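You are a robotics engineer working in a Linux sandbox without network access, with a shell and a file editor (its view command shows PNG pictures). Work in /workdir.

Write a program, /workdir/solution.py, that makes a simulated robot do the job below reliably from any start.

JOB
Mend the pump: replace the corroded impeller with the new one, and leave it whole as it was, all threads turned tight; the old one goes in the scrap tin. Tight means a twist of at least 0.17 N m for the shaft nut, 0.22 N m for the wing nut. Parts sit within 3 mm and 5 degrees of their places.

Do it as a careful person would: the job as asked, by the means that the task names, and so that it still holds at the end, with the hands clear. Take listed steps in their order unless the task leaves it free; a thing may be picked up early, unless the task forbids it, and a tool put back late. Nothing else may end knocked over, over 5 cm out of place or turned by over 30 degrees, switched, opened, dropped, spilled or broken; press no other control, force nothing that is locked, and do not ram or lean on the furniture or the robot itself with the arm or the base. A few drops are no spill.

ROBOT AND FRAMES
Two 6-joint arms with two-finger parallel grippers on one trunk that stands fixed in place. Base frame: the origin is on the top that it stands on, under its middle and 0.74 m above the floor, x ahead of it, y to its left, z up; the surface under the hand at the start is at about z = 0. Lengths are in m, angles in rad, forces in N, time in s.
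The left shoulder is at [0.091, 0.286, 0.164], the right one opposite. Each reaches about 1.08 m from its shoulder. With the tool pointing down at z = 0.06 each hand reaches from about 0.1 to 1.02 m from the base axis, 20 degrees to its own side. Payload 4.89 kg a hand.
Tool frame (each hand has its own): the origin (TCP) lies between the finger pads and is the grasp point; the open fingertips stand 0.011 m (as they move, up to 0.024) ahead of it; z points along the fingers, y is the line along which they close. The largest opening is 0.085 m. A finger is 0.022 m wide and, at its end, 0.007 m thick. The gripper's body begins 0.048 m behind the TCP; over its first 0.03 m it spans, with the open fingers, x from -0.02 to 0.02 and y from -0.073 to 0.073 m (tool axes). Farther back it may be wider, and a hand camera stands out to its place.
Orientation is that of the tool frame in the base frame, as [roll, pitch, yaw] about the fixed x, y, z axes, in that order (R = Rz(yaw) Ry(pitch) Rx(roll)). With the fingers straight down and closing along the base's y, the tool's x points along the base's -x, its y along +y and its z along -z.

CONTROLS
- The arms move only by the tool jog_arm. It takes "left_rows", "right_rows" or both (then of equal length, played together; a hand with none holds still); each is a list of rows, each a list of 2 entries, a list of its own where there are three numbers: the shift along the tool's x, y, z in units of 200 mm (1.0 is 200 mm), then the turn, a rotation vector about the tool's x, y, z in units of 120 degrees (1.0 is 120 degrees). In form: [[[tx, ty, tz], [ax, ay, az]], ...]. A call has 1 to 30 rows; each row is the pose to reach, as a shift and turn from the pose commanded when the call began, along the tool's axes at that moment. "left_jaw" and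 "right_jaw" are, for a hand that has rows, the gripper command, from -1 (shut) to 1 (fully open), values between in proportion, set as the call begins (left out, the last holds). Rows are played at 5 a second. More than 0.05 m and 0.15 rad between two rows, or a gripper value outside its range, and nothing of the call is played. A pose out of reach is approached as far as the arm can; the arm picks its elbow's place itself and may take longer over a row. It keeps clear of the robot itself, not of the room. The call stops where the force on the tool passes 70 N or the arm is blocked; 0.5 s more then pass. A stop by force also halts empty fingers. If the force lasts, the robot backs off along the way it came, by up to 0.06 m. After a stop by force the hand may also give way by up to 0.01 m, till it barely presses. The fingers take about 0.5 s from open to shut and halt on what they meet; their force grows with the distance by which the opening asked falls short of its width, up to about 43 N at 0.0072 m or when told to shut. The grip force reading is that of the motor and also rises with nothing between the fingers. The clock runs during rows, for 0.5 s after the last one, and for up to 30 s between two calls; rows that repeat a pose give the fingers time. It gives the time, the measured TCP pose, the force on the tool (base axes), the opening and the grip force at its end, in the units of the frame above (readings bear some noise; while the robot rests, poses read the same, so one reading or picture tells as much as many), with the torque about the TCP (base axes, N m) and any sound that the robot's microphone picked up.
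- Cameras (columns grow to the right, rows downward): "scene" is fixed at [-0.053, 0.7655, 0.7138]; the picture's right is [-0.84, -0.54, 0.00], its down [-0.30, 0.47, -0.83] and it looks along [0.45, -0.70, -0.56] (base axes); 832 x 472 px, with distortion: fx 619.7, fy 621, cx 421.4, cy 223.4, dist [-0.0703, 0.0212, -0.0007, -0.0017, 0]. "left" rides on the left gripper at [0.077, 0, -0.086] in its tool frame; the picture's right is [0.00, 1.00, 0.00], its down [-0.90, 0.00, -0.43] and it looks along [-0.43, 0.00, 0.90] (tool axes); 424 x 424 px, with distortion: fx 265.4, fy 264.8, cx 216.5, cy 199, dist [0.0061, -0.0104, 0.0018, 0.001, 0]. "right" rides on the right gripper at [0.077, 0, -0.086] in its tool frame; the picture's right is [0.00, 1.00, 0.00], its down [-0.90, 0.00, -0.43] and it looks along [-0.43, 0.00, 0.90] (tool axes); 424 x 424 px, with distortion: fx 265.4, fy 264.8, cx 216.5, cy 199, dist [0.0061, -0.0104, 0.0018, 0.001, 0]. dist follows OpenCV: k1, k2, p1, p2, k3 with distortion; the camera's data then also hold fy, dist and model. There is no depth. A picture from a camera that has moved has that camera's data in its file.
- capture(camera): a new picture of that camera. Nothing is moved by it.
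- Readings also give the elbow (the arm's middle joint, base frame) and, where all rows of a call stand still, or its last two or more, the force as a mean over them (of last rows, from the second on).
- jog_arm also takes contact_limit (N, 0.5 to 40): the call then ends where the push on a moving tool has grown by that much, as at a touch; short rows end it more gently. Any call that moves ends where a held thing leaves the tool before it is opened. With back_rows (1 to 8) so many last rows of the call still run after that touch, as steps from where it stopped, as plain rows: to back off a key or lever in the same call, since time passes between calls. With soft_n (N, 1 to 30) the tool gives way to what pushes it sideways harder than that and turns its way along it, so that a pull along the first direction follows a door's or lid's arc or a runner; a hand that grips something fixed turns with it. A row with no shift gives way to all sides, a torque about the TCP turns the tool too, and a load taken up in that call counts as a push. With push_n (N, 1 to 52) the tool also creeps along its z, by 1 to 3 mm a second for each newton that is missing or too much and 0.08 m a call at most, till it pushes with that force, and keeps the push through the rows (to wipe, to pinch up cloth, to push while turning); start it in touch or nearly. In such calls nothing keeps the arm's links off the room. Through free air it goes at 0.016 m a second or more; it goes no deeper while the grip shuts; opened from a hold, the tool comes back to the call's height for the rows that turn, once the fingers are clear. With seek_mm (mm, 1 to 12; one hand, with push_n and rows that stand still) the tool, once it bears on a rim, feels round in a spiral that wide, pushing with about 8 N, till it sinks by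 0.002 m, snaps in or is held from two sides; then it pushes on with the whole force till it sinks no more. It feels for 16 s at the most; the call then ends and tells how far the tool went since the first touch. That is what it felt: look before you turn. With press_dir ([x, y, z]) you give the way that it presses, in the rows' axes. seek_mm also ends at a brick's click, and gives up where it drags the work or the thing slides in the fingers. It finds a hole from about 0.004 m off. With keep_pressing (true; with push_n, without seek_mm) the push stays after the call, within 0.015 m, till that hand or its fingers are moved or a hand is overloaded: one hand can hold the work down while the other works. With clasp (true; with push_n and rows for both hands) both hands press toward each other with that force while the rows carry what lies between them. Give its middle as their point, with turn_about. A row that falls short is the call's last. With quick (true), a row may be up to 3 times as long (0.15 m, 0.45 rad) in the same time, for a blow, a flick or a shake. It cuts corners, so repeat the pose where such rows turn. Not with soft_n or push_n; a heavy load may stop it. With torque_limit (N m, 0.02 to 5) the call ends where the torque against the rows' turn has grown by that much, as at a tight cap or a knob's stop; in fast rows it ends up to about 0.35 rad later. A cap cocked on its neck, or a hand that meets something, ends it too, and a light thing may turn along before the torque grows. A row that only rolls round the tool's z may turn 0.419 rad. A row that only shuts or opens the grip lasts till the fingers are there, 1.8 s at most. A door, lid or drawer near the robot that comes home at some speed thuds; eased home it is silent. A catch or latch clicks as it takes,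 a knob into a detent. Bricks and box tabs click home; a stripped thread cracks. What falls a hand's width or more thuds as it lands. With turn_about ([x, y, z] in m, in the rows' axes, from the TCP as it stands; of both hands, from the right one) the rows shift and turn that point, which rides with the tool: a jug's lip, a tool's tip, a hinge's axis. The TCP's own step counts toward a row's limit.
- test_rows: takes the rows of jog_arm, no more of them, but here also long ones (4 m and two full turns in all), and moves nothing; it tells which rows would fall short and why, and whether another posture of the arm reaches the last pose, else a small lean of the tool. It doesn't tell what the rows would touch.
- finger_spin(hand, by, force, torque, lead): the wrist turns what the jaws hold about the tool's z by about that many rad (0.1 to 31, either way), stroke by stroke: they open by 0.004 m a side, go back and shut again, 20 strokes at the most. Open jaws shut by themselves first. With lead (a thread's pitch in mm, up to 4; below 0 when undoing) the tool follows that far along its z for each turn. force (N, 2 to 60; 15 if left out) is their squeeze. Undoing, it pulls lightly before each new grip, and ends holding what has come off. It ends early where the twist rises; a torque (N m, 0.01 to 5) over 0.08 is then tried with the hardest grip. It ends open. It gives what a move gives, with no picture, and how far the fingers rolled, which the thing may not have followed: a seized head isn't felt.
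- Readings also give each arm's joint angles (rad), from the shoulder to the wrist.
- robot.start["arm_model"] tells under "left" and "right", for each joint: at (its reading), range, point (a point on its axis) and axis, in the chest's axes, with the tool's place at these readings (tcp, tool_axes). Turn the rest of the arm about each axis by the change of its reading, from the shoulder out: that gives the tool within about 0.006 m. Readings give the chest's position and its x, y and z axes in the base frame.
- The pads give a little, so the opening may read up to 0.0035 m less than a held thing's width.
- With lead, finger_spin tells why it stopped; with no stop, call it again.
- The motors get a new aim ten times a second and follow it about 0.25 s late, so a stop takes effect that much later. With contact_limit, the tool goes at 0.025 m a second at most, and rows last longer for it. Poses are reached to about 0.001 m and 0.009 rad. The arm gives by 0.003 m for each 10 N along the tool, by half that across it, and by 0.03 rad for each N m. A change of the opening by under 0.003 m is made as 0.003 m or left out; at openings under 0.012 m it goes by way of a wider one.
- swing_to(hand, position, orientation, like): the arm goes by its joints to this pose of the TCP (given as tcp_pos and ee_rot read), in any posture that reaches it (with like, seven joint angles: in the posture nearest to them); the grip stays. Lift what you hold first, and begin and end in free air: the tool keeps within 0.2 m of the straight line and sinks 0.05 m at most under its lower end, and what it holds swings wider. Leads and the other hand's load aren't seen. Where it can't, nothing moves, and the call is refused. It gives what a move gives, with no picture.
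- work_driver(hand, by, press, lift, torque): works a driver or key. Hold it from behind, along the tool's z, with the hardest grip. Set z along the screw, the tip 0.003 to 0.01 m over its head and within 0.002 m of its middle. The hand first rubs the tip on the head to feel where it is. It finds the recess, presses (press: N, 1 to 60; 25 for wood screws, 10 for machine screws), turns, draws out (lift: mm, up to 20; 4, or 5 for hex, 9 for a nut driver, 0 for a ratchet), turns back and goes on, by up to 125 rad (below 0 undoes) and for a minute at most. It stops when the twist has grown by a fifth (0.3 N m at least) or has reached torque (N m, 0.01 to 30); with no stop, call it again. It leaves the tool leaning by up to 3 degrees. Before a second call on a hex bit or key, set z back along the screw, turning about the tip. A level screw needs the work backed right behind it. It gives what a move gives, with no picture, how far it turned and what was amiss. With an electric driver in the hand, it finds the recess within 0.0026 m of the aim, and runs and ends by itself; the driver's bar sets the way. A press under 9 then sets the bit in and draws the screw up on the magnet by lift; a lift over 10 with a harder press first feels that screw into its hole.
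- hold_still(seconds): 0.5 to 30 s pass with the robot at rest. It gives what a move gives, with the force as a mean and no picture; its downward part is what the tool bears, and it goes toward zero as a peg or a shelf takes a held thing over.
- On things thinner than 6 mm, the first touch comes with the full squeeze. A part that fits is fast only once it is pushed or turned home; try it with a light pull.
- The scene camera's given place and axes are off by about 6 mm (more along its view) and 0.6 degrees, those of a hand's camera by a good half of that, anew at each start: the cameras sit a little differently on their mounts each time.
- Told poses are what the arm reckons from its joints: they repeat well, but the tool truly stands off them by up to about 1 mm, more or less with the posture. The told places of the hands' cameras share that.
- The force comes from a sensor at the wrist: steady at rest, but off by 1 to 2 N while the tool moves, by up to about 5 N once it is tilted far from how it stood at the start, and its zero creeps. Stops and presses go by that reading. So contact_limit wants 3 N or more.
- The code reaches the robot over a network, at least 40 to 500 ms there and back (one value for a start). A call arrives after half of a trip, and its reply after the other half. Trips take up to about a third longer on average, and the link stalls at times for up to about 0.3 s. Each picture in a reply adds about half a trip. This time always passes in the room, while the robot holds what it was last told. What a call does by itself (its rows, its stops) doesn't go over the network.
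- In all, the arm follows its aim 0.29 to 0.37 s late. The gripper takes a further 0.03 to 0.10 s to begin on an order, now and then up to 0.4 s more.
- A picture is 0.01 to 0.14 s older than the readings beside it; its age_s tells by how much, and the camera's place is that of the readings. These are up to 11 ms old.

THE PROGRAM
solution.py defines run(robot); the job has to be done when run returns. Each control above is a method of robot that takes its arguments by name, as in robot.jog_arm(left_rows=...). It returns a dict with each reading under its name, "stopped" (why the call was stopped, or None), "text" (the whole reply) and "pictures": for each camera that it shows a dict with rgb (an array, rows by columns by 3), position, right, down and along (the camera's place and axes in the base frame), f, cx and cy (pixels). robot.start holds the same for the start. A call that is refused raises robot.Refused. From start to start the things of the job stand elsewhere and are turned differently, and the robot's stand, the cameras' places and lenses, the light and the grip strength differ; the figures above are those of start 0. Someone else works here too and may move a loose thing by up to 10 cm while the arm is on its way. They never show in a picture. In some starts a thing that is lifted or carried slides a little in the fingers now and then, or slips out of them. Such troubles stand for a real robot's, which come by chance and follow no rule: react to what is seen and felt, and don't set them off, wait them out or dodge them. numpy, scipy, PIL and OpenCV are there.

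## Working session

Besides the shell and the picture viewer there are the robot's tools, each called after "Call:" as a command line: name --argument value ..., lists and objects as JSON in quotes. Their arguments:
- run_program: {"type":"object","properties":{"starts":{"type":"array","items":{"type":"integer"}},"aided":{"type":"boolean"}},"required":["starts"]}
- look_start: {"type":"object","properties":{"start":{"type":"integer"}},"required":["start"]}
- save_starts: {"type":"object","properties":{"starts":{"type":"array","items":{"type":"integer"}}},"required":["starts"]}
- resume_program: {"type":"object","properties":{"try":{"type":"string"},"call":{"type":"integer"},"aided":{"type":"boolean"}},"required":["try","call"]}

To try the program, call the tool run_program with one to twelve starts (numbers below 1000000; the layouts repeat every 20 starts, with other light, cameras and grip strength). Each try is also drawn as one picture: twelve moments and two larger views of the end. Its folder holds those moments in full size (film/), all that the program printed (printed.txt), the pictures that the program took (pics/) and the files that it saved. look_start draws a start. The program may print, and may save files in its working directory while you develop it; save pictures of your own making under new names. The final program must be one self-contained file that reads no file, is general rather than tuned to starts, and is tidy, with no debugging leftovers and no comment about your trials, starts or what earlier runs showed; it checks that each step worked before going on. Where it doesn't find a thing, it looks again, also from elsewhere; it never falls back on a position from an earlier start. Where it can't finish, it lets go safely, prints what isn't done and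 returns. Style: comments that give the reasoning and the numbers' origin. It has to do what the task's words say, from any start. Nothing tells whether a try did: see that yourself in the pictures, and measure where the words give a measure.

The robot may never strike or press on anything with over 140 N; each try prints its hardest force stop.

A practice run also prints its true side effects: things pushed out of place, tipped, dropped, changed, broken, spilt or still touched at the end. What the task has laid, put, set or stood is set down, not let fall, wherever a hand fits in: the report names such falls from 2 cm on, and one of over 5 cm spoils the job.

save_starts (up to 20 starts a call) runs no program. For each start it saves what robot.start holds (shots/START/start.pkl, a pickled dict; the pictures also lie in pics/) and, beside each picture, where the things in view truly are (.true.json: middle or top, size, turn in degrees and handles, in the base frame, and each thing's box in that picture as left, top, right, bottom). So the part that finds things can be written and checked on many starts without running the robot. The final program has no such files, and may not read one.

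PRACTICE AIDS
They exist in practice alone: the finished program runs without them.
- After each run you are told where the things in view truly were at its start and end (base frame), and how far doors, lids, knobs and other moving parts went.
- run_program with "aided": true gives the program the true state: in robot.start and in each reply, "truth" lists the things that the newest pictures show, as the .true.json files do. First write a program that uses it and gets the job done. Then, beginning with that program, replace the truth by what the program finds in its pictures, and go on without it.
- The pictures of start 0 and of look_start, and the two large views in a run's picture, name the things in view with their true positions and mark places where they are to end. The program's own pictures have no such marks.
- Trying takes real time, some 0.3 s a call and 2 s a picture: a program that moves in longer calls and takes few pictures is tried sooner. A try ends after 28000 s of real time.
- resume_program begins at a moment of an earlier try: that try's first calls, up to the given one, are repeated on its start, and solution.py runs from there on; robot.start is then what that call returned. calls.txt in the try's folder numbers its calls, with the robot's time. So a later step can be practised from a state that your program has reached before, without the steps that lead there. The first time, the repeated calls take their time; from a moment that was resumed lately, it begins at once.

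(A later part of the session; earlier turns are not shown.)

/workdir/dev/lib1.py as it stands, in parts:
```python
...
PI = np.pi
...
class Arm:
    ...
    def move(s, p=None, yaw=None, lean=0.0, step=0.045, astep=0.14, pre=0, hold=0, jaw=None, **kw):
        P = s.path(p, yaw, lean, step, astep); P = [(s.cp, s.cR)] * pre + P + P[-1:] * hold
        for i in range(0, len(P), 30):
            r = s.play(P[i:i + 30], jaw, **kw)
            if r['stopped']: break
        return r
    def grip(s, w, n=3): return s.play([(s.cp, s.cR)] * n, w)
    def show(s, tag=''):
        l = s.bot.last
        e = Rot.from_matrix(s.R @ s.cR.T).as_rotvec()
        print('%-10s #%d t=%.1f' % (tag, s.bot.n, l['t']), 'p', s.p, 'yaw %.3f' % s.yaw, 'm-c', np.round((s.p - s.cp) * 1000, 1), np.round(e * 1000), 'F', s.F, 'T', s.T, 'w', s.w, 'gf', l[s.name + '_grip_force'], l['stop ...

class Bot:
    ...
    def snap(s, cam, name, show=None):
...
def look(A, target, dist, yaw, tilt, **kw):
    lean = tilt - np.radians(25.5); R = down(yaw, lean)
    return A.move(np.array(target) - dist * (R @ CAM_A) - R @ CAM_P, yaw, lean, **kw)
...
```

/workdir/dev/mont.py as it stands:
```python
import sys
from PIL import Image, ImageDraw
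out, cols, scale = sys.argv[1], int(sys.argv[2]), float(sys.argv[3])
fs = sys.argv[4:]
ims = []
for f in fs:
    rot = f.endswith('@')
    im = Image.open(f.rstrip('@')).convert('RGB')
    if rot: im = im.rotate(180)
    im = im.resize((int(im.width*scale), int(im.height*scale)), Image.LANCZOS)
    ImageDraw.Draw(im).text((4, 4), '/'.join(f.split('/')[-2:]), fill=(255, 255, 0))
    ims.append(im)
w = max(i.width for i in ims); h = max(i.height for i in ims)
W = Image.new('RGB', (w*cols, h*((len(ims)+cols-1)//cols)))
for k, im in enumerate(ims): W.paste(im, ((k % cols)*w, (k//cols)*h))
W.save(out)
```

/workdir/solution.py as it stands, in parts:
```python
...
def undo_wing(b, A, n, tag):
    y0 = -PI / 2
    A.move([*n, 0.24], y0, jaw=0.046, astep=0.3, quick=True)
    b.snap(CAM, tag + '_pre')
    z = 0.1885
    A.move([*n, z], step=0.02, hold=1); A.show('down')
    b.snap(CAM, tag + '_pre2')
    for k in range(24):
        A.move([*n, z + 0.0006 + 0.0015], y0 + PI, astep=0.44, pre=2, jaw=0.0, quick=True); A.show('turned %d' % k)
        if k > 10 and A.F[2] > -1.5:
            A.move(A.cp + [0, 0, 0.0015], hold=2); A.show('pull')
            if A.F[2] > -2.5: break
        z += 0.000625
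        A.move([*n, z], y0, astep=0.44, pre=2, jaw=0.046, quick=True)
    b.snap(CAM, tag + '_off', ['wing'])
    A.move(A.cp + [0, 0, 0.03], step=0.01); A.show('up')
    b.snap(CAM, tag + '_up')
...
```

Call:
run_program --starts '[0,4,6,7]' --aided true

```text
start 0: the program ran to its end; ended at 347 s after 175 calls; force stops 0; side effects: none; picture: runs/008_start0/film.png
truly, at the start (base frame, m): new impeller middle [0.264, -0.03, 0.013], turned 110.0 degrees; pump cover middle [0.304, 0.15, 0.181], turned -90.0 degrees; wing nut middle [0.364, 0.15, 0.174], turned -90.0 degrees; wing nut middle [0.253, 0.214, 0.174], turned -90.0 degrees; wing nut middle [0.253, 0.086, 0.174], turned -90.0 degrees; scrap tin top [0.28, -0.195, 0.004], turned -90.0 degrees; leaflet middle [0.531, -0.176, 0.133], turned -106.0 degrees
truly, at the end (base frame, m): new impeller middle [0.264, -0.03, 0.013], turned 110.0 degrees; diffuser plate middle [0.29, 0.15, 0.162], turned -90.0 degrees; pump cover middle [0.464, 0.52, 0.026], turned -90.0 degrees; shaft nut middle [0.29, 0.15, 0.165], turned -90.0 degrees; wing nut middle [0.34, 0.37, 0.011], turned 90.0 degrees; wing nut middle [0.4, 0.37, 0.011], turned 88.0 degrees; wing nut middle [0.46, 0.37, 0.011], turned 91.0 degrees; scrap tin top [0.28, -0.195, 0.004], turned -90.0 degrees; scrap tin middle [0.28, -0.195, 0.015], turned -90.0 degrees; leaflet middle [0.531, -0.176, 0.133], turned -106.0 degrees
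-2. -2.  2.] F [ 0.3 -0.3  0.3] T [-0.05  0.05  0.04] w 0.0339 gf 42.7 
lift       #152 t=318.4 p [0.29   0.1501 0.2355] yaw 1.571 m-c [0.  0.1 0.5] [-2. -2.  2.] F [-0.4 -0.3 -2.5] T [ 0.04 -0.05 -0.01] w 0.0339 gf 42.5 
   T diffuser plate [[0.29, 0.15, 0.162], [0.094, 0.094, 0.027], -90.0, 0, [0.148, 0.175]]
   T pump cover [[0.304, 0.15, 0.203], [0.15, 0.141, 0.052], -90.0, 0, [0.177, 0.229]]
lift       #154 t=319.9 p [0.2899 0.1495 0.2909] yaw 1.571 m-c [-0.1 -0.5  0.9] [-2. -2.  2.] F [ 0.3 -0.1 -3.1] T [ 0.    0.04 -0.01] w 0.0339 gf 42.5 
   T diffuser plate [[0.29, 0.15, 0.162], [0.094, 0.094, 0.027], -90.0, 0, [0.148, 0.175]]
   T pump cover [[0.305, 0.15, 0.258], [0.15, 0.141, 0.052], -90.0, 0, [0.232, 0.284]]
over       #159 t=325.8 p [0.4494 0.5196 0.0656] yaw 1.571 m-c [-0.6 -0.4 -0.4] [-2. -2.  2.] F [-0.1 -0.6 -2.6] T [ 0.09 -0.02  0.  ] w 0.0339 gf 43.1 
touch      #160 t=328.3 p [0.4496 0.5195 0.0587] yaw 1.573 m-c [-0.   0.  -0.6] [0. 0. 0.] F [-0.3  0.1 -2.1] T [-0.02 -0.05  0.  ] w 0.0339 gf 41.9 stopped in row 9 (left hand): the force on the tool changed by as much as was asked; the commanded pose now lies on the row's line, as far along as the tool got
open       #161 t=329.8 p [0.4496 0.5195 0.0587] yaw 1.573 m-c [-0.   0.  -0.6] [0. 0. 0.] F [-0.5 -0.1  0.2] T [ 0.   -0.08  0.  ] w 0.0605 gf 0.1 
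   T pump cover [[0.464, 0.52, 0.026], [0.15, 0.141, 0.052], -90.0, 0, [0.0, 0.052]]
   T new impeller [[0.264, -0.03, 0.013], [0.076, 0.076, 0.026], 110.0, 0, [0.0, 0.026]]
   T diffuser plate [[0.29, 0.15, 0.162], [0.094, 0.094, 0.027], -90.0, 0, [0.148, 0.175]]
   T pump cover [[0.464, 0.52, 0.026], [0.15, 0.141, 0.052], -90.0, 0, [0.0, 0.052]]
   T shaft nut [[0.29, 0.15, 0.165], [0.025, 0.025, 0.016], -90.0, 0, [0.157, 0.173]]
   T wing nut [[0.34, 0.37, 0.011], [0.036, 0.018, 0.022], 90.0, 0, [0.0, 0.022]]
   T wing nut [[0.4, 0.37, 0.011], [0.036, 0.018, 0.022], 88.0, 0, [0.0, 0.022]]
   T wing nut [[0.46, 0.37, 0.011], [0.036, 0.018, 0.022], 91.0, 0, [0.0, 0.022]]
   T corroded impeller [[0.29, 0.15, 0.144], [0.076, 0.076, 0.026], -90.0, 0, [0.131, 0.157]]
   T scrap tin [[0.28, -0.195, 0.004], [0.118, 0.118], -90.0]
   T leaflet [[0.531, -0.176, 0.133], [0.42, 0.193, 0.265], -106.0, 0, [0.0, 0.265]]
   T scrap tin [[0.28, -0.195, 0.015], [0.13, 0.13, 0.03], -90.0, 0, [0.0, 0.03]]
end        #175 t=346.9 p [0.2901 0.1506 0.2597] yaw -1.571 m-c [ 0.1  0.6 -0.3] [-2. -2.  2.] F [ 0.1 -0.1  0.3] T [ 0.02  0.02 -0.02] w 0.0851 gf 0.1

start 4: the program ran to its end; ended at 366 s after 174 calls; force stops 0; side effects: none; picture: runs/008_start4/film.png
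truly, at the start (base frame, m): new impeller middle [0.392, 0.001, 0.013], turned -99.0 degrees; diffuser plate middle [0.34, 0.15, 0.162], turned -90.0 degrees; pump cover middle [0.354, 0.15, 0.181], turned -90.0 degrees; shaft nut middle [0.34, 0.15, 0.165], turned -90.0 degrees; wing nut middle [0.414, 0.15, 0.174], turned -90.0 degrees; wing nut middle [0.303, 0.214, 0.174], turned -90.0 degrees; wing nut middle [0.303, 0.086, 0.174], turned -90.0 degrees; scrap tin top [0.33, -0.195, 0.004], turned -90.0 degrees; leaflet middle [0.592, -0.18, 0.133], turned -97.0 degrees
truly, at the end (base frame, m): new impeller middle [0.392, 0.001, 0.013], turned -99.0 degrees; diffuser plate middle [0.34, 0.15, 0.162], turned -90.0 degrees; pump cover middle [0.465, 0.52, 0.026], turned -90.0 degrees; shaft nut middle [0.34, 0.15, 0.165], turned -90.0 degrees; wing nut middle [0.34, 0.369, 0.011], turned 89.0 degrees; wing nut middle [0.4, 0.371, 0.011], turned 92.0 degrees; scrap tin top [0.33, -0.195, 0.004], turned -90.0 degrees; scrap tin middle [0.33, -0.195, 0.015], turned -90.0 degrees; leaflet middle [0.592, -0.18, 0.133], turned -97.0 degrees
0.  0.8 1.1] [-2. -1. -1.] F [-0.4  0.9  0.9] T [-0.13 -0.07  0.02] w 0.034 gf 36.9 
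lift       #151 t=335.6 p [0.3401 0.151  0.2356] yaw 1.571 m-c [0.1 1.  0.6] [-2. -1. -1.] F [ 0.1  0.5 -2.9] T [-0.09  0.   -0.01] w 0.034 gf 36.2 
   T diffuser plate [[0.34, 0.15, 0.162], [0.094, 0.094, 0.027], -90.0, 0, [0.148, 0.175]]
   T pump cover [[0.355, 0.15, 0.202], [0.15, 0.141, 0.052], -90.0, 0, [0.176, 0.228]]
lift       #153 t=337.2 p [0.3401 0.1509 0.2908] yaw 1.571 m-c [0.1 0.9 0.8] [-0. -1. -1.] F [ 0.6  0.6 -2.8] T [-0.11  0.06  0.01] w 0.034 gf 36.4 
   T diffuser plate [[0.34, 0.15, 0.162], [0.094, 0.094, 0.027], -90.0, 0, [0.148, 0.175]]
   T pump cover [[0.355, 0.15, 0.258], [0.15, 0.141, 0.052], -90.0, 0, [0.232, 0.284]]
over       #158 t=343.5 p [0.4494 0.5207 0.0665] yaw 1.571 m-c [-0.6  0.7  0.5] [-0. -2. -1.] F [ 0.2  0.7 -1.8] T [-0.11  0.01  0.02] w 0.034 gf 36.5 
touch      #159 t=345.9 p [0.4503 0.5205 0.0593] yaw 1.570 m-c [ 0.   0.1 -0.6] [0. 0. 0.] F [ 0.2  0.8 -2.1] T [-0.13  0.02  0.02] w 0.034 gf 36.7 stopped in row 9 (left hand): the force on the tool changed by as much as was asked; the commanded pose now lies on the row's line, as far along as the tool got
open       #160 t=347.5 p [0.4503 0.5205 0.0593] yaw 1.570 m-c [ 0.   0.1 -0.6] [0. 0. 0.] F [0.4 1.1 0.5] T [-0.17  0.06  0.  ] w 0.0604 gf 0.0 
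   T pump cover [[0.465, 0.52, 0.026], [0.15, 0.141, 0.052], -90.0, 0, [0.0, 0.052]]
   T new impeller [[0.392, 0.001, 0.013], [0.076, 0.076, 0.026], -99.0, 0, [0.0, 0.026]]
   T diffuser plate [[0.34, 0.15, 0.162], [0.094, 0.094, 0.027], -90.0, 0, [0.148, 0.175]]
   T pump cover [[0.465, 0.52, 0.026], [0.15, 0.141, 0.052], -90.0, 0, [0.0, 0.052]]
   T shaft nut [[0.34, 0.15, 0.165], [0.025, 0.025, 0.016], -90.0, 0, [0.157, 0.173]]
   T wing nut [[0.34, 0.369, 0.011], [0.036, 0.018, 0.022], 89.0, 0, [0.0, 0.022]]
   T wing nut [[0.4, 0.371, 0.011], [0.036, 0.018, 0.022], 92.0, 0, [0.0, 0.022]]
   T wing nut [[0.46, 0.37, 0.011], [0.036, 0.018, 0.022], 90.0, 0, [0.0, 0.022]]
   T corroded impeller [[0.34, 0.15, 0.144], [0.076, 0.076, 0.026], -90.0, 0, [0.131, 0.157]]
   T scrap tin [[0.33, -0.195, 0.004], [0.118, 0.118], -90.0]
   T scrap tin [[0.33, -0.195, 0.015], [0.13, 0.13, 0.03], -90.0, 0, [0.0, 0.03]]
   T leaflet [[0.592, -0.18, 0.133], [0.42, 0.193, 0.265], -97.0, 0, [0.0, 0.265]]
end        #174 t=365.7 p [0.341  0.1498 0.2594] yaw -1.571 m-c [ 1.  -0.2 -0.6] [ 3. -0.  1.] F [0.4 1.  0.2] T [-0.17  0.05  0.  ] w 0.0852 gf 0.1

start 6: the program ran to its end; ended at 399 s after 174 calls; force stops 0; side effects: none; picture: runs/008_start6/film.png
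truly, at the start (base frame, m): new impeller middle [0.316, -0.064, 0.013], turned 142.0 degrees; diffuser plate middle [0.29, 0.1, 0.162], turned -90.0 degrees; pump cover middle [0.304, 0.1, 0.181], turned -90.0 degrees; shaft nut middle [0.29, 0.1, 0.165], turned -90.0 degrees; wing nut middle [0.364, 0.1, 0.174], turned -90.0 degrees; wing nut middle [0.253, 0.164, 0.174], turned -90.0 degrees; wing nut middle [0.253, 0.036, 0.174], turned -90.0 degrees; scrap tin top [0.28, -0.245, 0.004], turned -90.0 degrees; leaflet middle [0.544, -0.056, 0.133], turned -101.0 degrees
truly, at the end (base frame, m): new impeller middle [0.316, -0.064, 0.013], turned 142.0 degrees; diffuser plate middle [0.29, 0.1, 0.162], turned -90.0 degrees; pump cover middle [0.464, 0.519, 0.026], turned -90.0 degrees; shaft nut middle [0.29, 0.1, 0.165], turned -90.0 degrees; wing nut middle [0.34, 0.371, 0.011], turned 93.0 degrees; wing nut middle [0.4, 0.371, 0.011], turned 92.0 degrees; scrap tin top [0.28, -0.245, 0.004], turned -90.0 degrees; leaflet middle [0.544, -0.056, 0.133], turned -101.0 degrees; scrap tin middle [0.28, -0.245, 0.015], turned -90.0 degrees
.  0.  2.] F [0.1 0.3 0.5] T [-0.07 -0.03  0.  ] w 0.0339 gf 36.8 
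lift       #151 t=364.0 p [0.2899 0.1008 0.2355] yaw 1.571 m-c [-0.1  0.8  0.5] [ 0.  2. -0.] F [ 0.   0.6 -2.3] T [-0.09 -0.02 -0.01] w 0.0339 gf 37.0 
   T diffuser plate [[0.29, 0.1, 0.162], [0.094, 0.094, 0.027], -90.0, 0, [0.148, 0.175]]
   T pump cover [[0.304, 0.1, 0.203], [0.15, 0.141, 0.052], -90.0, 0, [0.177, 0.229]]
lift       #153 t=366.1 p [0.2893 0.1013 0.2908] yaw 1.571 m-c [-0.7  1.3  0.8] [-0.  2.  2.] F [-0.2 -0.1 -2.6] T [ 0.02 -0.01 -0.03] w 0.0339 gf 37.5 
   T diffuser plate [[0.29, 0.1, 0.162], [0.094, 0.094, 0.027], -90.0, 0, [0.148, 0.175]]
   T pump cover [[0.304, 0.101, 0.258], [0.15, 0.141, 0.052], -90.0, 0, [0.232, 0.284]]
over       #158 t=373.5 p [0.4495 0.5207 0.0666] yaw 1.571 m-c [-0.5  0.7  0.6] [ 2.  0. -0.] F [-0.4  0.  -2.4] T [ 0.   -0.04 -0.01] w 0.0339 gf 36.7 
touch      #159 t=376.4 p [0.4497 0.5206 0.059 ] yaw 1.573 m-c [-0.   0.  -0.6] [0. 0. 0.] F [-0.2  0.  -2. ] T [ 0.01 -0.02  0.01] w 0.0339 gf 36.6 stopped in row 10 (left hand): the force on the tool changed by as much as was asked; the commanded pose now lies on the row's line, as far along as the tool got
open       #160 t=378.1 p [0.4497 0.5206 0.059 ] yaw 1.573 m-c [-0.   0.  -0.6] [ 0. -0. -2.] F [-0.2  0.1  0.5] T [ 0.   -0.02  0.01] w 0.0603 gf 0.1 
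   T pump cover [[0.464, 0.519, 0.026], [0.15, 0.141, 0.052], -90.0, 0, [0.0, 0.052]]
   T new impeller [[0.316, -0.064, 0.013], [0.076, 0.076, 0.026], 142.0, 0, [0.0, 0.026]]
   T diffuser plate [[0.29, 0.1, 0.162], [0.094, 0.094, 0.027], -90.0, 0, [0.148, 0.175]]
   T pump cover [[0.464, 0.519, 0.026], [0.15, 0.141, 0.052], -90.0, 0, [0.0, 0.052]]
   T shaft nut [[0.29, 0.1, 0.165], [0.025, 0.025, 0.016], -90.0, 0, [0.157, 0.173]]
   T wing nut [[0.34, 0.371, 0.011], [0.036, 0.018, 0.022], 93.0, 0, [0.0, 0.022]]
   T wing nut [[0.4, 0.371, 0.011], [0.036, 0.018, 0.022], 92.0, 0, [0.0, 0.022]]
   T wing nut [[0.459, 0.37, 0.011], [0.036, 0.018, 0.022], 87.0, 0, [0.0, 0.022]]
   T corroded impeller [[0.29, 0.1, 0.144], [0.076, 0.076, 0.026], -90.0, 0, [0.131, 0.157]]
   T scrap tin [[0.28, -0.245, 0.004], [0.118, 0.118], -90.0]
   T leaflet [[0.544, -0.056, 0.133], [0.42, 0.193, 0.265], -101.0, 0, [0.0, 0.265]]
   T scrap tin [[0.28, -0.245, 0.015], [0.13, 0.13, 0.03], -90.0, 0, [0.0, 0.03]]
end        #174 t=399.2 p [0.2891 0.1008 0.2605] yaw -1.571 m-c [-0.9  0.8  0.5] [-4. -7. -2.] F [0.  0.4 0.1] T [-0.07  0.02 -0.01] w 0.0853 gf 0.1

start 7: the program ran to its end; ended at 352 s after 174 calls; force stops 0; side effects: none; picture: runs/008_start7/film.png
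truly, at the start (base frame, m): new impeller middle [0.34, 0.016, 0.013], turned 142.0 degrees; diffuser plate middle [0.29, 0.15, 0.162], turned -90.0 degrees; pump cover middle [0.304, 0.15, 0.181], turned -90.0 degrees; shaft nut middle [0.29, 0.15, 0.165], turned -90.0 degrees; wing nut middle [0.364, 0.15, 0.174], turned -90.0 degrees; wing nut middle [0.253, 0.214, 0.174], turned -90.0 degrees; wing nut middle [0.253, 0.086, 0.174], turned -90.0 degrees; scrap tin top [0.225, -0.144, 0.004], turned -83.0 degrees; leaflet middle [0.545, -0.054, 0.133], turned -79.0 degrees
truly, at the end (base frame, m): new impeller middle [0.34, 0.016, 0.013], turned 142.0 degrees; diffuser plate middle [0.29, 0.15, 0.162], turned -90.0 degrees; pump cover middle [0.464, 0.519, 0.026], turned -90.0 degrees; shaft nut middle [0.29, 0.15, 0.165], turned -90.0 degrees; wing nut middle [0.339, 0.37, 0.011], turned 88.0 degrees; scrap tin top [0.225, -0.144, 0.004], turned -83.0 degrees; leaflet middle [0.545, -0.054, 0.133], turned -79.0 degrees; scrap tin middle [0.225, -0.144, 0.015], turned -83.0 degrees
0, 0.022]]
cover      #149 t=321.0 p [0.2904 0.1496 0.2131] yaw 1.571 m-c [ 0.4 -0.4  0.1] [-2.  2.  5.] F [-0.5  0.   0.1] T [ 0.01 -0.15  0.02] w 0.034 gf 44.7 
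lift       #151 t=323.5 p [0.2905 0.1497 0.2352] yaw 1.571 m-c [ 0.5 -0.3  0.2] [-2.  2.  5.] F [-0.2  0.1 -2.7] T [-0.01 -0.02 -0.02] w 0.034 gf 43.9 
   T diffuser plate [[0.29, 0.15, 0.162], [0.094, 0.094, 0.027], -90.0, 0, [0.148, 0.175]]
   T pump cover [[0.304, 0.15, 0.203], [0.15, 0.141, 0.052], -90.0, 0, [0.177, 0.229]]
lift       #153 t=325.0 p [0.2912 0.15   0.2907] yaw 1.571 m-c [1.2 0.  0.7] [-2.  2.  5.] F [-0.2  0.2 -3. ] T [-0.04 -0.02 -0.02] w 0.034 gf 44.4 
   T diffuser plate [[0.29, 0.15, 0.162], [0.094, 0.094, 0.027], -90.0, 0, [0.148, 0.175]]
   T pump cover [[0.305, 0.15, 0.259], [0.15, 0.141, 0.052], -90.0, 0, [0.232, 0.285]]
over       #158 t=330.7 p [0.4497 0.5196 0.0662] yaw 1.571 m-c [-0.3 -0.4  0.2] [2. 2. 5.] F [ 0.   0.  -2.4] T [0.   0.02 0.  ] w 0.034 gf 44.4 
touch      #159 t=333.5 p [0.4499 0.5195 0.058 ] yaw 1.576 m-c [ 0.  -0.  -0.8] [0. 0. 0.] F [ 0.2 -0.1 -2.8] T [0.02 0.05 0.  ] w 0.034 gf 44.7 stopped in row 11 (left hand): the force on the tool changed by as much as was asked; the commanded pose now lies on the row's line, as far along as the tool got
open       #160 t=335.0 p [0.4499 0.5195 0.058 ] yaw 1.576 m-c [ 0.  -0.  -0.8] [0. 0. 0.] F [ 0.1 -0.1  0.3] T [0.   0.02 0.02] w 0.0604 gf 0.1 
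   T pump cover [[0.464, 0.519, 0.026], [0.15, 0.141, 0.052], -90.0, 0, [0.0, 0.052]]
   T new impeller [[0.34, 0.016, 0.013], [0.076, 0.076, 0.026], 142.0, 0, [0.0, 0.026]]
   T diffuser plate [[0.29, 0.15, 0.162], [0.094, 0.094, 0.027], -90.0, 0, [0.148, 0.175]]
   T pump cover [[0.464, 0.519, 0.026], [0.15, 0.141, 0.052], -90.0, 0, [0.0, 0.052]]
   T shaft nut [[0.29, 0.15, 0.165], [0.025, 0.025, 0.016], -90.0, 0, [0.157, 0.173]]
   T wing nut [[0.339, 0.37, 0.011], [0.036, 0.018, 0.022], 88.0, 0, [0.0, 0.022]]
   T wing nut [[0.399, 0.369, 0.011], [0.036, 0.018, 0.022], 88.0, 0, [0.0, 0.022]]
   T corroded impeller [[0.29, 0.15, 0.144], [0.076, 0.076, 0.026], -90.0, 0, [0.131, 0.157]]
   T scrap tin [[0.225, -0.144, 0.004], [0.118, 0.118], -83.0]
   T leaflet [[0.545, -0.054, 0.133], [0.42, 0.193, 0.265], -79.0, 0, [0.0, 0.265]]
   T scrap tin [[0.225, -0.144, 0.015], [0.13, 0.13, 0.03], -83.0, 0, [0.0, 0.03]]
end        #174 t=351.9 p [0.289  0.1505 0.2593] yaw -1.571 m-c [-1.   0.5 -0.7] [-2. -2.  0.] F [ 0.1  0.  -0.4] T [-0.01  0.03  0.  ] w 0.0852 gf 0.0
```

```bash
cd /workdir; d=runs/008_start0; python3 dev/mont.py tmp/a.png 4 1.1 $d/open?.png $d/cover_grip.png $d/cover_lift2.png $d/cover_put2.png $d/wing0_up.png $d/wing0_put2.png $d/survey1.png $d/calib1.png $d/parked.png; for d in runs/008_*; do grep -E 'turned 1[1-9]|pull|touch' $d/printed.txt | cut -c1-150 | head -12; echo; done | head -40
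```

```text
turned 11  #44 t=93.7 p [0.3642 0.1502 0.1963] yaw 1.571 m-c [ 0.2  0.2 -1.2] [-0.  0.  4.] F [-0.2 -0.1 -2.8] T [ 0.02 -0.06 -0.04] w 0.0179 gf 43.2 
turned 12  #46 t=99.5 p [0.364  0.1498 0.1976] yaw 1.571 m-c [ 0.  -0.2 -0.5] [ 0.  0. -0.] F [ 0.  -0.3  0.6] T [ 0.02 -0.02 -0.01] w 0.0179 gf 42.6 
pull       #47 t=100.7 p [0.364  0.1498 0.1993] yaw 1.571 m-c [ 0.  -0.2 -0.3] [ 0.  0. -0.] F [-0.4 -0.5  0.1] T [ 0.06 -0.06 -0.02] w 0.0179 gf 42.8
touch      #54 t=109.4 p [0.34   0.3701 0.0258] yaw 1.571 m-c [-0.1 -0.1  0.2] [0. 0. 0.] F [-0.4 -0.5  0.8] T [ 0.03 -0.04  0.  ] w 0.0179 gf 42.6 st
turned 11  #86 t=187.6 p [0.253  0.2142 0.1964] yaw 1.571 m-c [ 0.   0.1 -1.1] [ 2. -2. -2.] F [-0.2  0.2  0. ] T [-0.03 -0.05 -0.05] w 0.0179 gf 42.8
pull       #87 t=188.9 p [0.253  0.2142 0.1965] yaw 1.571 m-c [ 0.   0.1 -2.5] [ 2. -2. -0.] F [ 0.4 -0.3 -6.5] T [-0.02 -0.08 -0.02] w 0.0179 gf 42.4
turned 12  #89 t=195.6 p [0.2528 0.2142 0.1978] yaw 1.571 m-c [-0.2  0.1 -0.3] [-0.  4.  4.] F [-0.2  0.3  0.4] T [-0.09 -0.04  0.  ] w 0.0179 gf 42.6
pull       #90 t=196.9 p [0.2526 0.2141 0.1999] yaw 1.571 m-c [-0.4  0.   0.3] [ 0.  4. -0.] F [-0.1 -0.3  0.3] T [ 0.02 -0.03 -0.01] w 0.0179 gf 42.7
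touch      #97 t=205.8 p [0.4003 0.3697 0.026 ] yaw 1.571 m-c [-0. -0.  0.] [0. 0. 0.] F [-0.1 -0.3  0. ] T [ 0.   -0.04  0.  ] w 0.0179 gf 42.6 stopp
turned 11  #129 t=285.3 p [0.2529 0.0858 0.1966] yaw 1.571 m-c [-0.1 -0.1 -0.9] [-0. -2. -2.] F [ 0.  -0.3 -3.1] T [ 0.   -0.06 -0.03] w 0.0179 gf 43.
turned 12  #131 t=291.1 p [0.2527 0.0861 0.1985] yaw 1.571 m-c [-0.3  0.2  0.4] [2. 0. 2.] F [ 0.2 -0.2  0. ] T [ 0.03  0.02 -0.01] w 0.0179 gf 42.6 
pull       #132 t=292.4 p [0.2527 0.086  0.1991] yaw 1.571 m-c [-0.3  0.1 -0.5] [ 2.  1. -1.] F [ 0.  -0.1 -0.2] T [ 0.    0.   -0.01] w 0.0179 gf 42.

turned 11  #44 t=97.5 p [0.4137 0.1495 0.1958] yaw 1.571 m-c [-0.3 -0.5 -1.7] [ 2. -4. -0.] F [ 0.7  0.5 -2.1] T [-0.09  0.06 -0.02] w 0.018 gf 37.4 
turned 12  #46 t=103.4 p [0.4139 0.1497 0.1975] yaw 1.571 m-c [-0.1 -0.3 -0.6] [ 4.  4. -0.] F [ 0.4  0.5 -0.1] T [-0.06  0.06 -0.01] w 0.018 gf 36.8 
pull       #47 t=104.8 p [0.414  0.1495 0.1996] yaw 1.571 m-c [-0.  -0.5  0. ] [ 4.  2. -1.] F [ 0.8  0.3 -0.1] T [-0.05  0.11  0.  ] w 0.018 gf 37.0 
touch      #54 t=114.4 p [0.3403 0.3691 0.0256] yaw 1.569 m-c [0.1 0.1 0.3] [0. 0. 0.] F [0.4 0.6 0.9] T [-0.08  0.06  0.02] w 0.018 gf 37.3 stopped i
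turned 11  #86 t=198.4 p [0.3032 0.2134 0.1962] yaw 1.571 m-c [ 0.2 -0.7 -1.3] [-3. -1.  4.] F [ 0.5 -3.8 -2.8] T [-0.13  0.04 -0.03] w 0.018 gf 36.7 
turned 12  #88 t=204.8 p [0.303  0.2141 0.1977] yaw 1.571 m-c [-0.   0.  -0.4] [-0.  2.  4.] F [-0.3 -2.9 -0.7] T [-0.15  0.01  0.  ] w 0.018 gf 36.6 
pull       #89 t=206.2 p [0.303  0.2141 0.1995] yaw 1.571 m-c [-0.   0.  -0.1] [ 4. -1. -0.] F [ 0.4  0.3 -0.3] T [-0.05  0.06  0.01] w 0.018 gf 36.7 
touch      #96 t=215.7 p [0.3999 0.3708 0.0257] yaw 1.569 m-c [0.2 0.1 0.2] [0. 0. 0.] F [1.2 0.6 0.7] T [-0.08  0.13  0.01] w 0.018 gf 36.8 stopped i
turned 11  #128 t=300.0 p [0.3032 0.0859 0.1967] yaw 1.571 m-c [ 0.2 -0.  -0.8] [-7. -0. -2.] F [-3.  -2.4 -1.8] T [-0.17 -0.01 -0.03] w 0.018 gf 37.2
turned 12  #130 t=306.6 p [0.3037 0.0859 0.1986] yaw 1.571 m-c [ 0.7 -0.   0.5] [-0.  1.  4.] F [-2.   0.1  0.2] T [-0.09 -0.03  0.  ] w 0.018 gf 37.4
pull       #131 t=307.9 p [0.304  0.0858 0.2004] yaw 1.571 m-c [ 1.  -0.1  0.8] [-0.  1.  4.] F [ 0.1  0.4 -0.3] T [-0.06  0.02  0.  ] w 0.018 gf 36.4
touch      #138 t=317.9 p [0.4599 0.37   0.0258] yaw 1.575 m-c [0.1 0.1 0.3] [0. 0. 0.] F [0.5 0.9 0.9] T [-0.11  0.06  0.02] w 0.018 gf 37.0 stopped 

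turned 11  #44 t=107.3 p [0.3643 0.0993 0.1955] yaw 1.571 m-c [ 0.3 -0.7 -2. ] [-4. -4. -0.] F [ 0.5 -3.9 -3.2] T [-0.08 -0.01 -0.04] w 0.018 gf 36.4 
turned 12  #46 t=113.9 p [0.3644 0.0995 0.1971] yaw 1.571 m-c [ 0.4 -0.5 -1. ] [-5. -2.  2.] F [-0.6 -3.3 -0.1] T [-0.13 -0.03  0.  ] w 0.018 gf 36.6 
pull       #47 t=115.5 p [0.3643 0.0994 0.1991] yaw 1.571 m-c [ 0.3 -0.6 -0.5] [-2. -3. -2.] F [-0.2  0.2 -0.3] T [-0.03 -0.03 -0.01] w 0.018 gf 37.2 
touch      #54 t=126.5 p [0.3408 0.3697 0.0251] yaw 1.570 m-c [-0.  -0.   0.3] [0. 0. 0.] F [-0.1 -0.2  0.9] T [ 0.01 -0.04  0.02] w 0.018 gf 37.3 sto
turned 11  #86 t=216.3 p [0.2532 0.1635 0.1967] yaw 1.571 m-c [ 0.2 -0.6 -0.8] [-5. -0.  2.] F [-0.4 -3.7 -2.3] T [-0.14 -0.09 -0.03] w 0.018 gf 36.8 
turned 12  #88 t=223.4 p [0.2533 0.1637 0.1979] yaw 1.571 m-c [ 0.3 -0.4 -0.2] [-5. -0.  4.] F [-0.7 -4.2  0.1] T [0.   0.02 0.  ] w 0.018 gf 36.6 
pull       #89 t=224.9 p [0.2533 0.164  0.1997] yaw 1.571 m-c [ 0.3 -0.1  0.1] [-5. -0.  4.] F [-1.2 -2.6 -0.6] T [-0.07 -0.05 -0.01] w 0.018 gf 37.1 
touch      #96 t=235.9 p [0.4004 0.3706 0.0256] yaw 1.571 m-c [-0.   0.   0.3] [0. 0. 0.] F [-0.2  0.1  1. ] T [-0.02 -0.05 -0.01] w 0.018 gf 37.0 sto
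turned 11  #128 t=323.5 p [0.2532 0.0354 0.1961] yaw 1.571 m-c [ 0.2 -0.5 -1.4] [ 0.  4. -1.] F [ 0.3 -0.4 -3.9] T [-0.01 -0.06 -0.04] w 0.018 gf 36.7
turned 12  #130 t=330.4 p [0.2532 0.0354 0.1985] yaw 1.571 m-c [ 0.2 -0.5  0.4] [3. 6. 2.] F [-0.1  0.2  0.1] T [-0.02 -0.01  0.  ] w 0.018 gf 36.9 
pull       #131 t=331.9 p [0.2532 0.0351 0.1992] yaw 1.571 m-c [ 0.2 -0.8 -0.4] [ 3.  6. -0.] F [-0.1  0.3  0.3] T [-0.06 -0.01 -0.01] w 0.018 gf 37.2
touch      #138 t=343.5 p [0.4596 0.3693 0.0258] yaw 1.571 m-c [0.  0.1 0.4] [0. 0. 0.] F [0.2 0.4 1.4] T [-0.04  0.01  0.  ] w 0.018 gf 36.7 stopped 

turned 11  #44 t=96.9 p [0.3647 0.1501 0.1958] yaw 1.571 m-c [ 0.7  0.1 -1.7] [ 2.  1. -3.] F [ 5.2 -0.4 -2.8] T [-0.06 -0.01 -0.03] w 0.018 gf 45.2 
```

View /workdir/tmp/a.png

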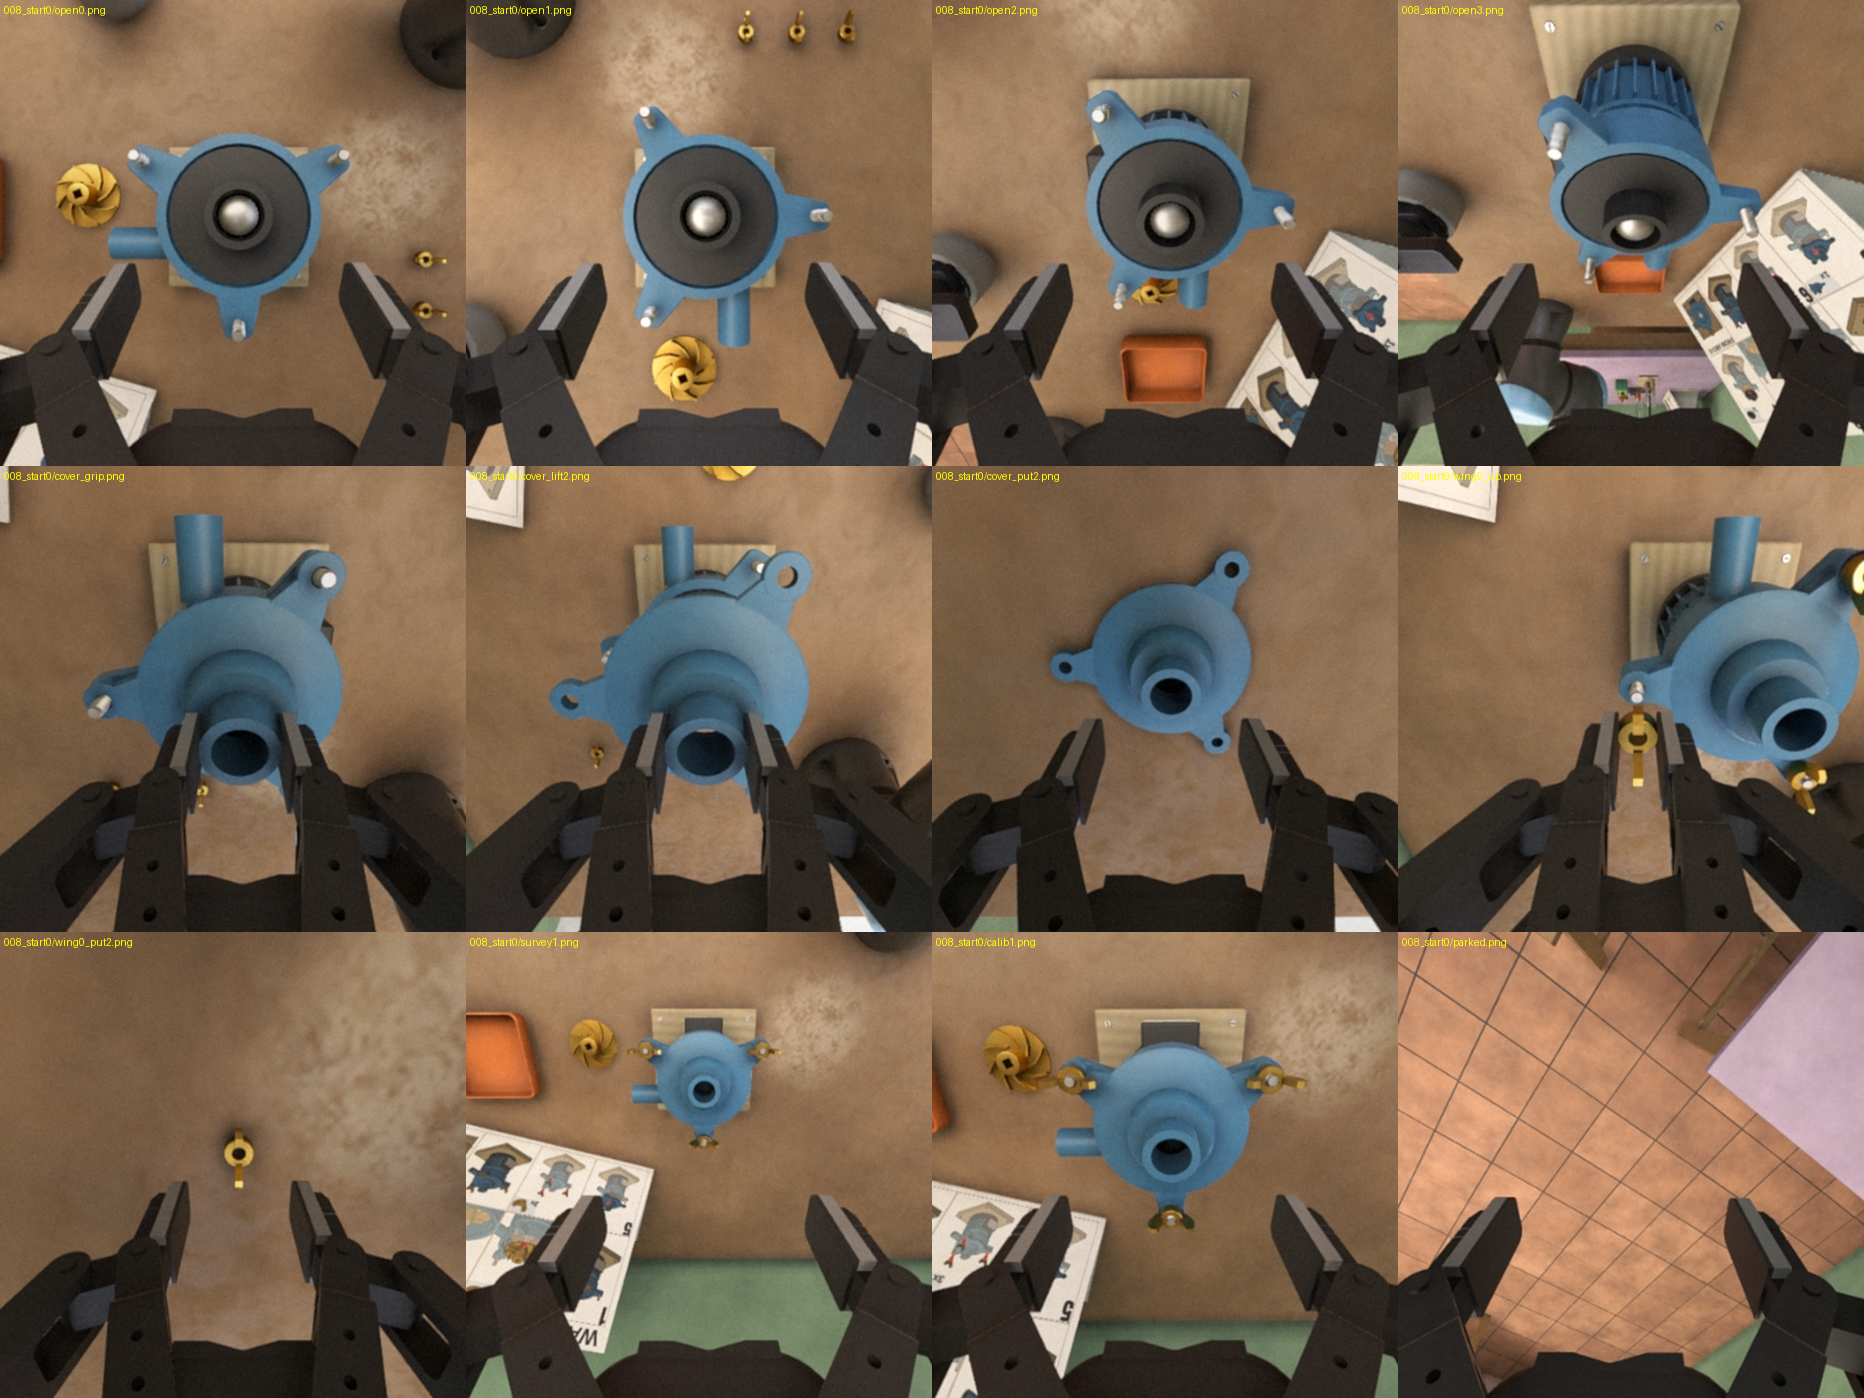

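```bash
cd /workdir; cat > dev/e8.py <<'EOF'
CAM = 'left'
def put(b, A, xy, z, yaw, w, tag):
    A.move([*A.cp[:2], 0.26])
    A.move([*xy, 0.26], yaw)
    A.move([*xy, z + 0.006], hold=1); A.show('over')
    A.move([*xy, z - 0.012], step=0.001, contact_limit=3); A.show('touch')
    A.grip(w); A.show('open')
    b.snap(CAM, tag + '_put')
    A.move(A.cp + [0, 0, 0.05])
    b.snap(CAM, tag + '_put2', [tag[:4]])
    A.move([*xy, 0.26])
def run(robot):
    b = Bot(robot); A = b.L
    c = np.array([0.29, 0.15])
    A.move([*c, 0.23], -PI / 2, jaw=0.06); b.snap(CAM, 'diff_pre')
    A.move([*c, 0.181], step=0.02); A.grip(0); A.show('diff')
    b.snap(CAM, 'diff_grip')
    A.move([*c, 0.21], step=0.004); A.show('lift')
    b.snap(CAM, 'diff_lift', ['diff'])
    A.move([*c, 0.26], step=0.02); A.show('lift')
    b.snap(CAM, 'diff_lift2', ['diff'])
    put(b, A, [0.5, 0.2], 0.033, -PI / 2, 0.06, 'diff')
    A.move([*c, 0.26], -PI / 2, jaw=0.085)
    for i, (yw, tl) in enumerate([(-PI / 2, 0), (-PI / 2, 0.9)]):
        look(A, [*c, 0.15], 0.17, yw, tl); b.snap(CAM, 'nut%d' % i)
    A.move([*c, 0.23], -PI, jaw=0.036, astep=0.3, quick=True); b.snap(CAM, 'nut_pre')
    z = 0.1835
    A.move([*c, z], step=0.02, hold=1); b.snap(CAM, 'nut_pre2')
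    A.grip(0); A.show('nut'); b.snap(CAM, 'nut_grip')
    for k in range(3):
        A.move(None, A.yaw + 0.03, hold=1); A.show('loosen')
    for k in range(14):
        A.move([*c, z + 0.0021], -PI + 5.2, astep=0.44, pre=2, jaw=0.0, quick=True); A.show('turned %d' % k)
        if k < 2: b.snap(CAM, 'nut_t%d' % k, ['shaft', 'corr'])
        if k > 1 and A.F[2] > -1.5:
            A.move(A.cp + [0, 0, 0.0015], hold=2); A.show('pull')
            if A.F[2] > -2.5: break
        z += 0.00125 * 5.2 / 6.28
        A.move([*c, z], -PI, astep=0.44, pre=2, jaw=0.036, quick=True)
    b.snap(CAM, 'shaft_off', ['shaft', 'corr'])
    A.move(A.cp + [0, 0, 0.035], step=0.01); A.show('up')
    b.snap(CAM, 'shaft_up', ['shaft'])
    put(b, A, [0.42, 0.28], 0.026, 0, 0.04, 'shaft')
    A.move([*c, 0.26], -PI / 2, jaw=0.085)
    for i, (yw, tl) in enumerate([(-PI / 2, 0), (-PI / 2, 0.9)]):
        look(A, [*c, 0.15], 0.17, yw, tl); b.snap(CAM, 'old%d' % i)
    A.move([*c, 0.22], -PI / 2, jaw=0.04); b.snap(CAM, 'old_pre')
    A.move([*c, 0.170], step=0.004, contact_limit=4); A.show('old down'); A.grip(0); A.show('old grip'); b.snap(CAM, 'old_grip')
    for k in range(6):
        A.move(A.cp + [0, 0, 0.003], hold=1); A.show('old lift')
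    A.move([*c, 0.22], step=0.01); A.show('old lift'); b.snap(CAM, 'old_lift', ['corr'])
    put(b, A, [0.28, -0.195], 0.043, -PI / 2, 0.04, 'corr')
    A.move([*c, 0.26], -PI / 2, jaw=0.085)
    for i, (yw, tl) in enumerate([(-PI / 2, 0), (-PI / 2, 0.9), (0, 0.6)]):
        look(A, [*c, 0.15], 0.16, yw, tl); b.snap(CAM, 'bare%d' % i)
    A.move([*c, 0.26], -PI / 2); A.show('end')
    b.snap(CAM, 'end', [''])
EOF
cat dev/lib1.py dev/e8.py > solution.py; tail -2 runs/008_start0/calls.txt
```

```text
174 345.3 s capture
175 346.9 s jog_arm
```

Call:
resume_program --try "008_start0" --call 175 --aided true

```text
start 0: the program ran to its end; ended at 505 s after 98 calls; force stops 0; side effects: none; picture: runs/009_start0/film.png
truly, at the start (base frame, m): new impeller middle [0.264, -0.03, 0.013], turned 110.0 degrees; pump cover middle [0.304, 0.15, 0.181], turned -90.0 degrees; wing nut middle [0.364, 0.15, 0.174], turned -90.0 degrees; wing nut middle [0.253, 0.214, 0.174], turned -90.0 degrees; wing nut middle [0.253, 0.086, 0.174], turned -90.0 degrees; scrap tin top [0.28, -0.195, 0.004], turned -90.0 degrees; leaflet middle [0.531, -0.176, 0.133], turned -106.0 degrees
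truly, at the end (base frame, m): new impeller middle [0.264, -0.03, 0.013], turned 110.0 degrees; diffuser plate middle [0.499, 0.2, 0.014], turned -90.0 degrees; pump cover middle [0.464, 0.52, 0.026], turned -90.0 degrees; shaft nut middle [0.42, 0.28, 0.008], turned 14.0 degrees; wing nut middle [0.34, 0.37, 0.011], turned 90.0 degrees; wing nut middle [0.4, 0.37, 0.011], turned 88.0 degrees; wing nut middle [0.46, 0.37, 0.011], turned 91.0 degrees; corroded impeller middle [0.279, -0.194, 0.017], turned -90.0 degrees; scrap tin top [0.28, -0.195, 0.004], turned -90.0 degrees; scrap tin middle [0.28, -0.195, 0.015], turned -90.0 degrees; leaflet middle [0.531, -0.176, 0.133], turned -106.0 degrees
f 42.6 
old lift   #76 t=476.6 p [0.2901 0.1497 0.182 ] yaw -1.571 m-c [ 0.1 -0.3 -0. ] [ 2. -2. -4.] F [-0.5 -0.4 -1.6] T [ 0.05 -0.08 -0.01] w 0.0259 gf 42.3 
old lift   #77 t=477.6 p [0.29   0.1497 0.1854] yaw -1.571 m-c [ 0.  -0.3  0.4] [ 2. -2. -4.] F [-0.3  0.  -2. ] T [-0.01 -0.04 -0.01] w 0.0259 gf 42.6 
old lift   #78 t=478.7 p [0.2897 0.15   0.1884] yaw -1.571 m-c [-0.3  0.   0.4] [ 2. -2. -4.] F [-0.9 -0.5 -1.5] T [ 0.08 -0.16 -0.02] w 0.0259 gf 42.8 
old lift   #79 t=480.2 p [0.2896 0.15   0.2199] yaw -1.571 m-c [-0.4  0.  -0.1] [ 2. -2. -4.] F [-0.5 -0.9 -2.5] T [ 0.14 -0.08 -0.01] w 0.0259 gf 43.0 
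   T corroded impeller [[0.29, 0.15, 0.194], [0.076, 0.076, 0.026], -90.0, 0, [0.181, 0.207]]
over       #83 t=485.5 p [ 0.2789 -0.1947  0.048 ] yaw -1.571 m-c [-1.1  0.3 -1. ] [-0. -2. -4.] F [-0.7  0.3 -1.6] T [-0.04 -0.11  0.  ] w 0.0259 gf 42.9 
touch      #84 t=487.5 p [ 0.2786 -0.1948  0.0437] yaw -1.573 m-c [-0.1 -0.1 -0.3] [0. 0. 0.] F [-0.8 -0.6 -1. ] T [ 0.07 -0.12  0.02] w 0.0259 gf 42.6 stopped in row 7 (left hand): the force on the tool changed by as much as was asked; the commanded pose now lies on the row's line, as far along as the tool got
open       #85 t=489.0 p [ 0.2786 -0.1948  0.0437] yaw -1.573 m-c [-0.1 -0.1 -0.3] [ 0.  0. -2.] F [-0.8 -0.6  0.9] T [ 0.07 -0.13  0.02] w 0.04 gf 0.1 
   T corroded impeller [[0.279, -0.194, 0.017], [0.076, 0.076, 0.026], -90.0, 0, [0.004, 0.03]]
end        #97 t=504.6 p [0.2915 0.1501 0.2595] yaw -1.571 m-c [ 1.5  0.1 -0.5] [ 2.  4. -3.] F [-0.5 -0.5  0.1] T [ 0.06 -0.08  0.  ] w 0.0851 gf 0.1 
   T new impeller [[0.264, -0.03, 0.013], [0.076, 0.076, 0.026], 110.0, 0, [0.0, 0.026]]
   T diffuser plate [[0.499, 0.2, 0.014], [0.094, 0.094, 0.027], -90.0, 0, [0.0, 0.027]]
   T pump cover [[0.464, 0.52, 0.026], [0.15, 0.141, 0.052], -90.0, 0, [0.0, 0.052]]
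   T shaft nut [[0.42, 0.28, 0.008], [0.025, 0.025, 0.016], 14.0, 0, [0.0, 0.016]]
   T wing nut [[0.34, 0.37, 0.011], [0.036, 0.018, 0.022], 90.0, 0, [0.0, 0.022]]
   T wing nut [[0.4, 0.37, 0.011], [0.036, 0.018, 0.022], 88.0, 0, [0.0, 0.022]]
   T wing nut [[0.46, 0.37, 0.011], [0.036, 0.018, 0.022], 91.0, 0, [0.0, 0.022]]
   T corroded impeller [[0.279, -0.194, 0.017], [0.076, 0.076, 0.026], -90.0, 0, [0.004, 0.03]]
   T scrap tin [[0.28, -0.195, 0.004], [0.118, 0.118], -90.0]
   T scrap tin [[0.28, -0.195, 0.015], [0.13, 0.13, 0.03], -90.0, 0, [0.0, 0.03]]
   T leaflet [[0.531, -0.176, 0.133], [0.42, 0.193, 0.265], -106.0, 0, [0.0, 0.265]]
```

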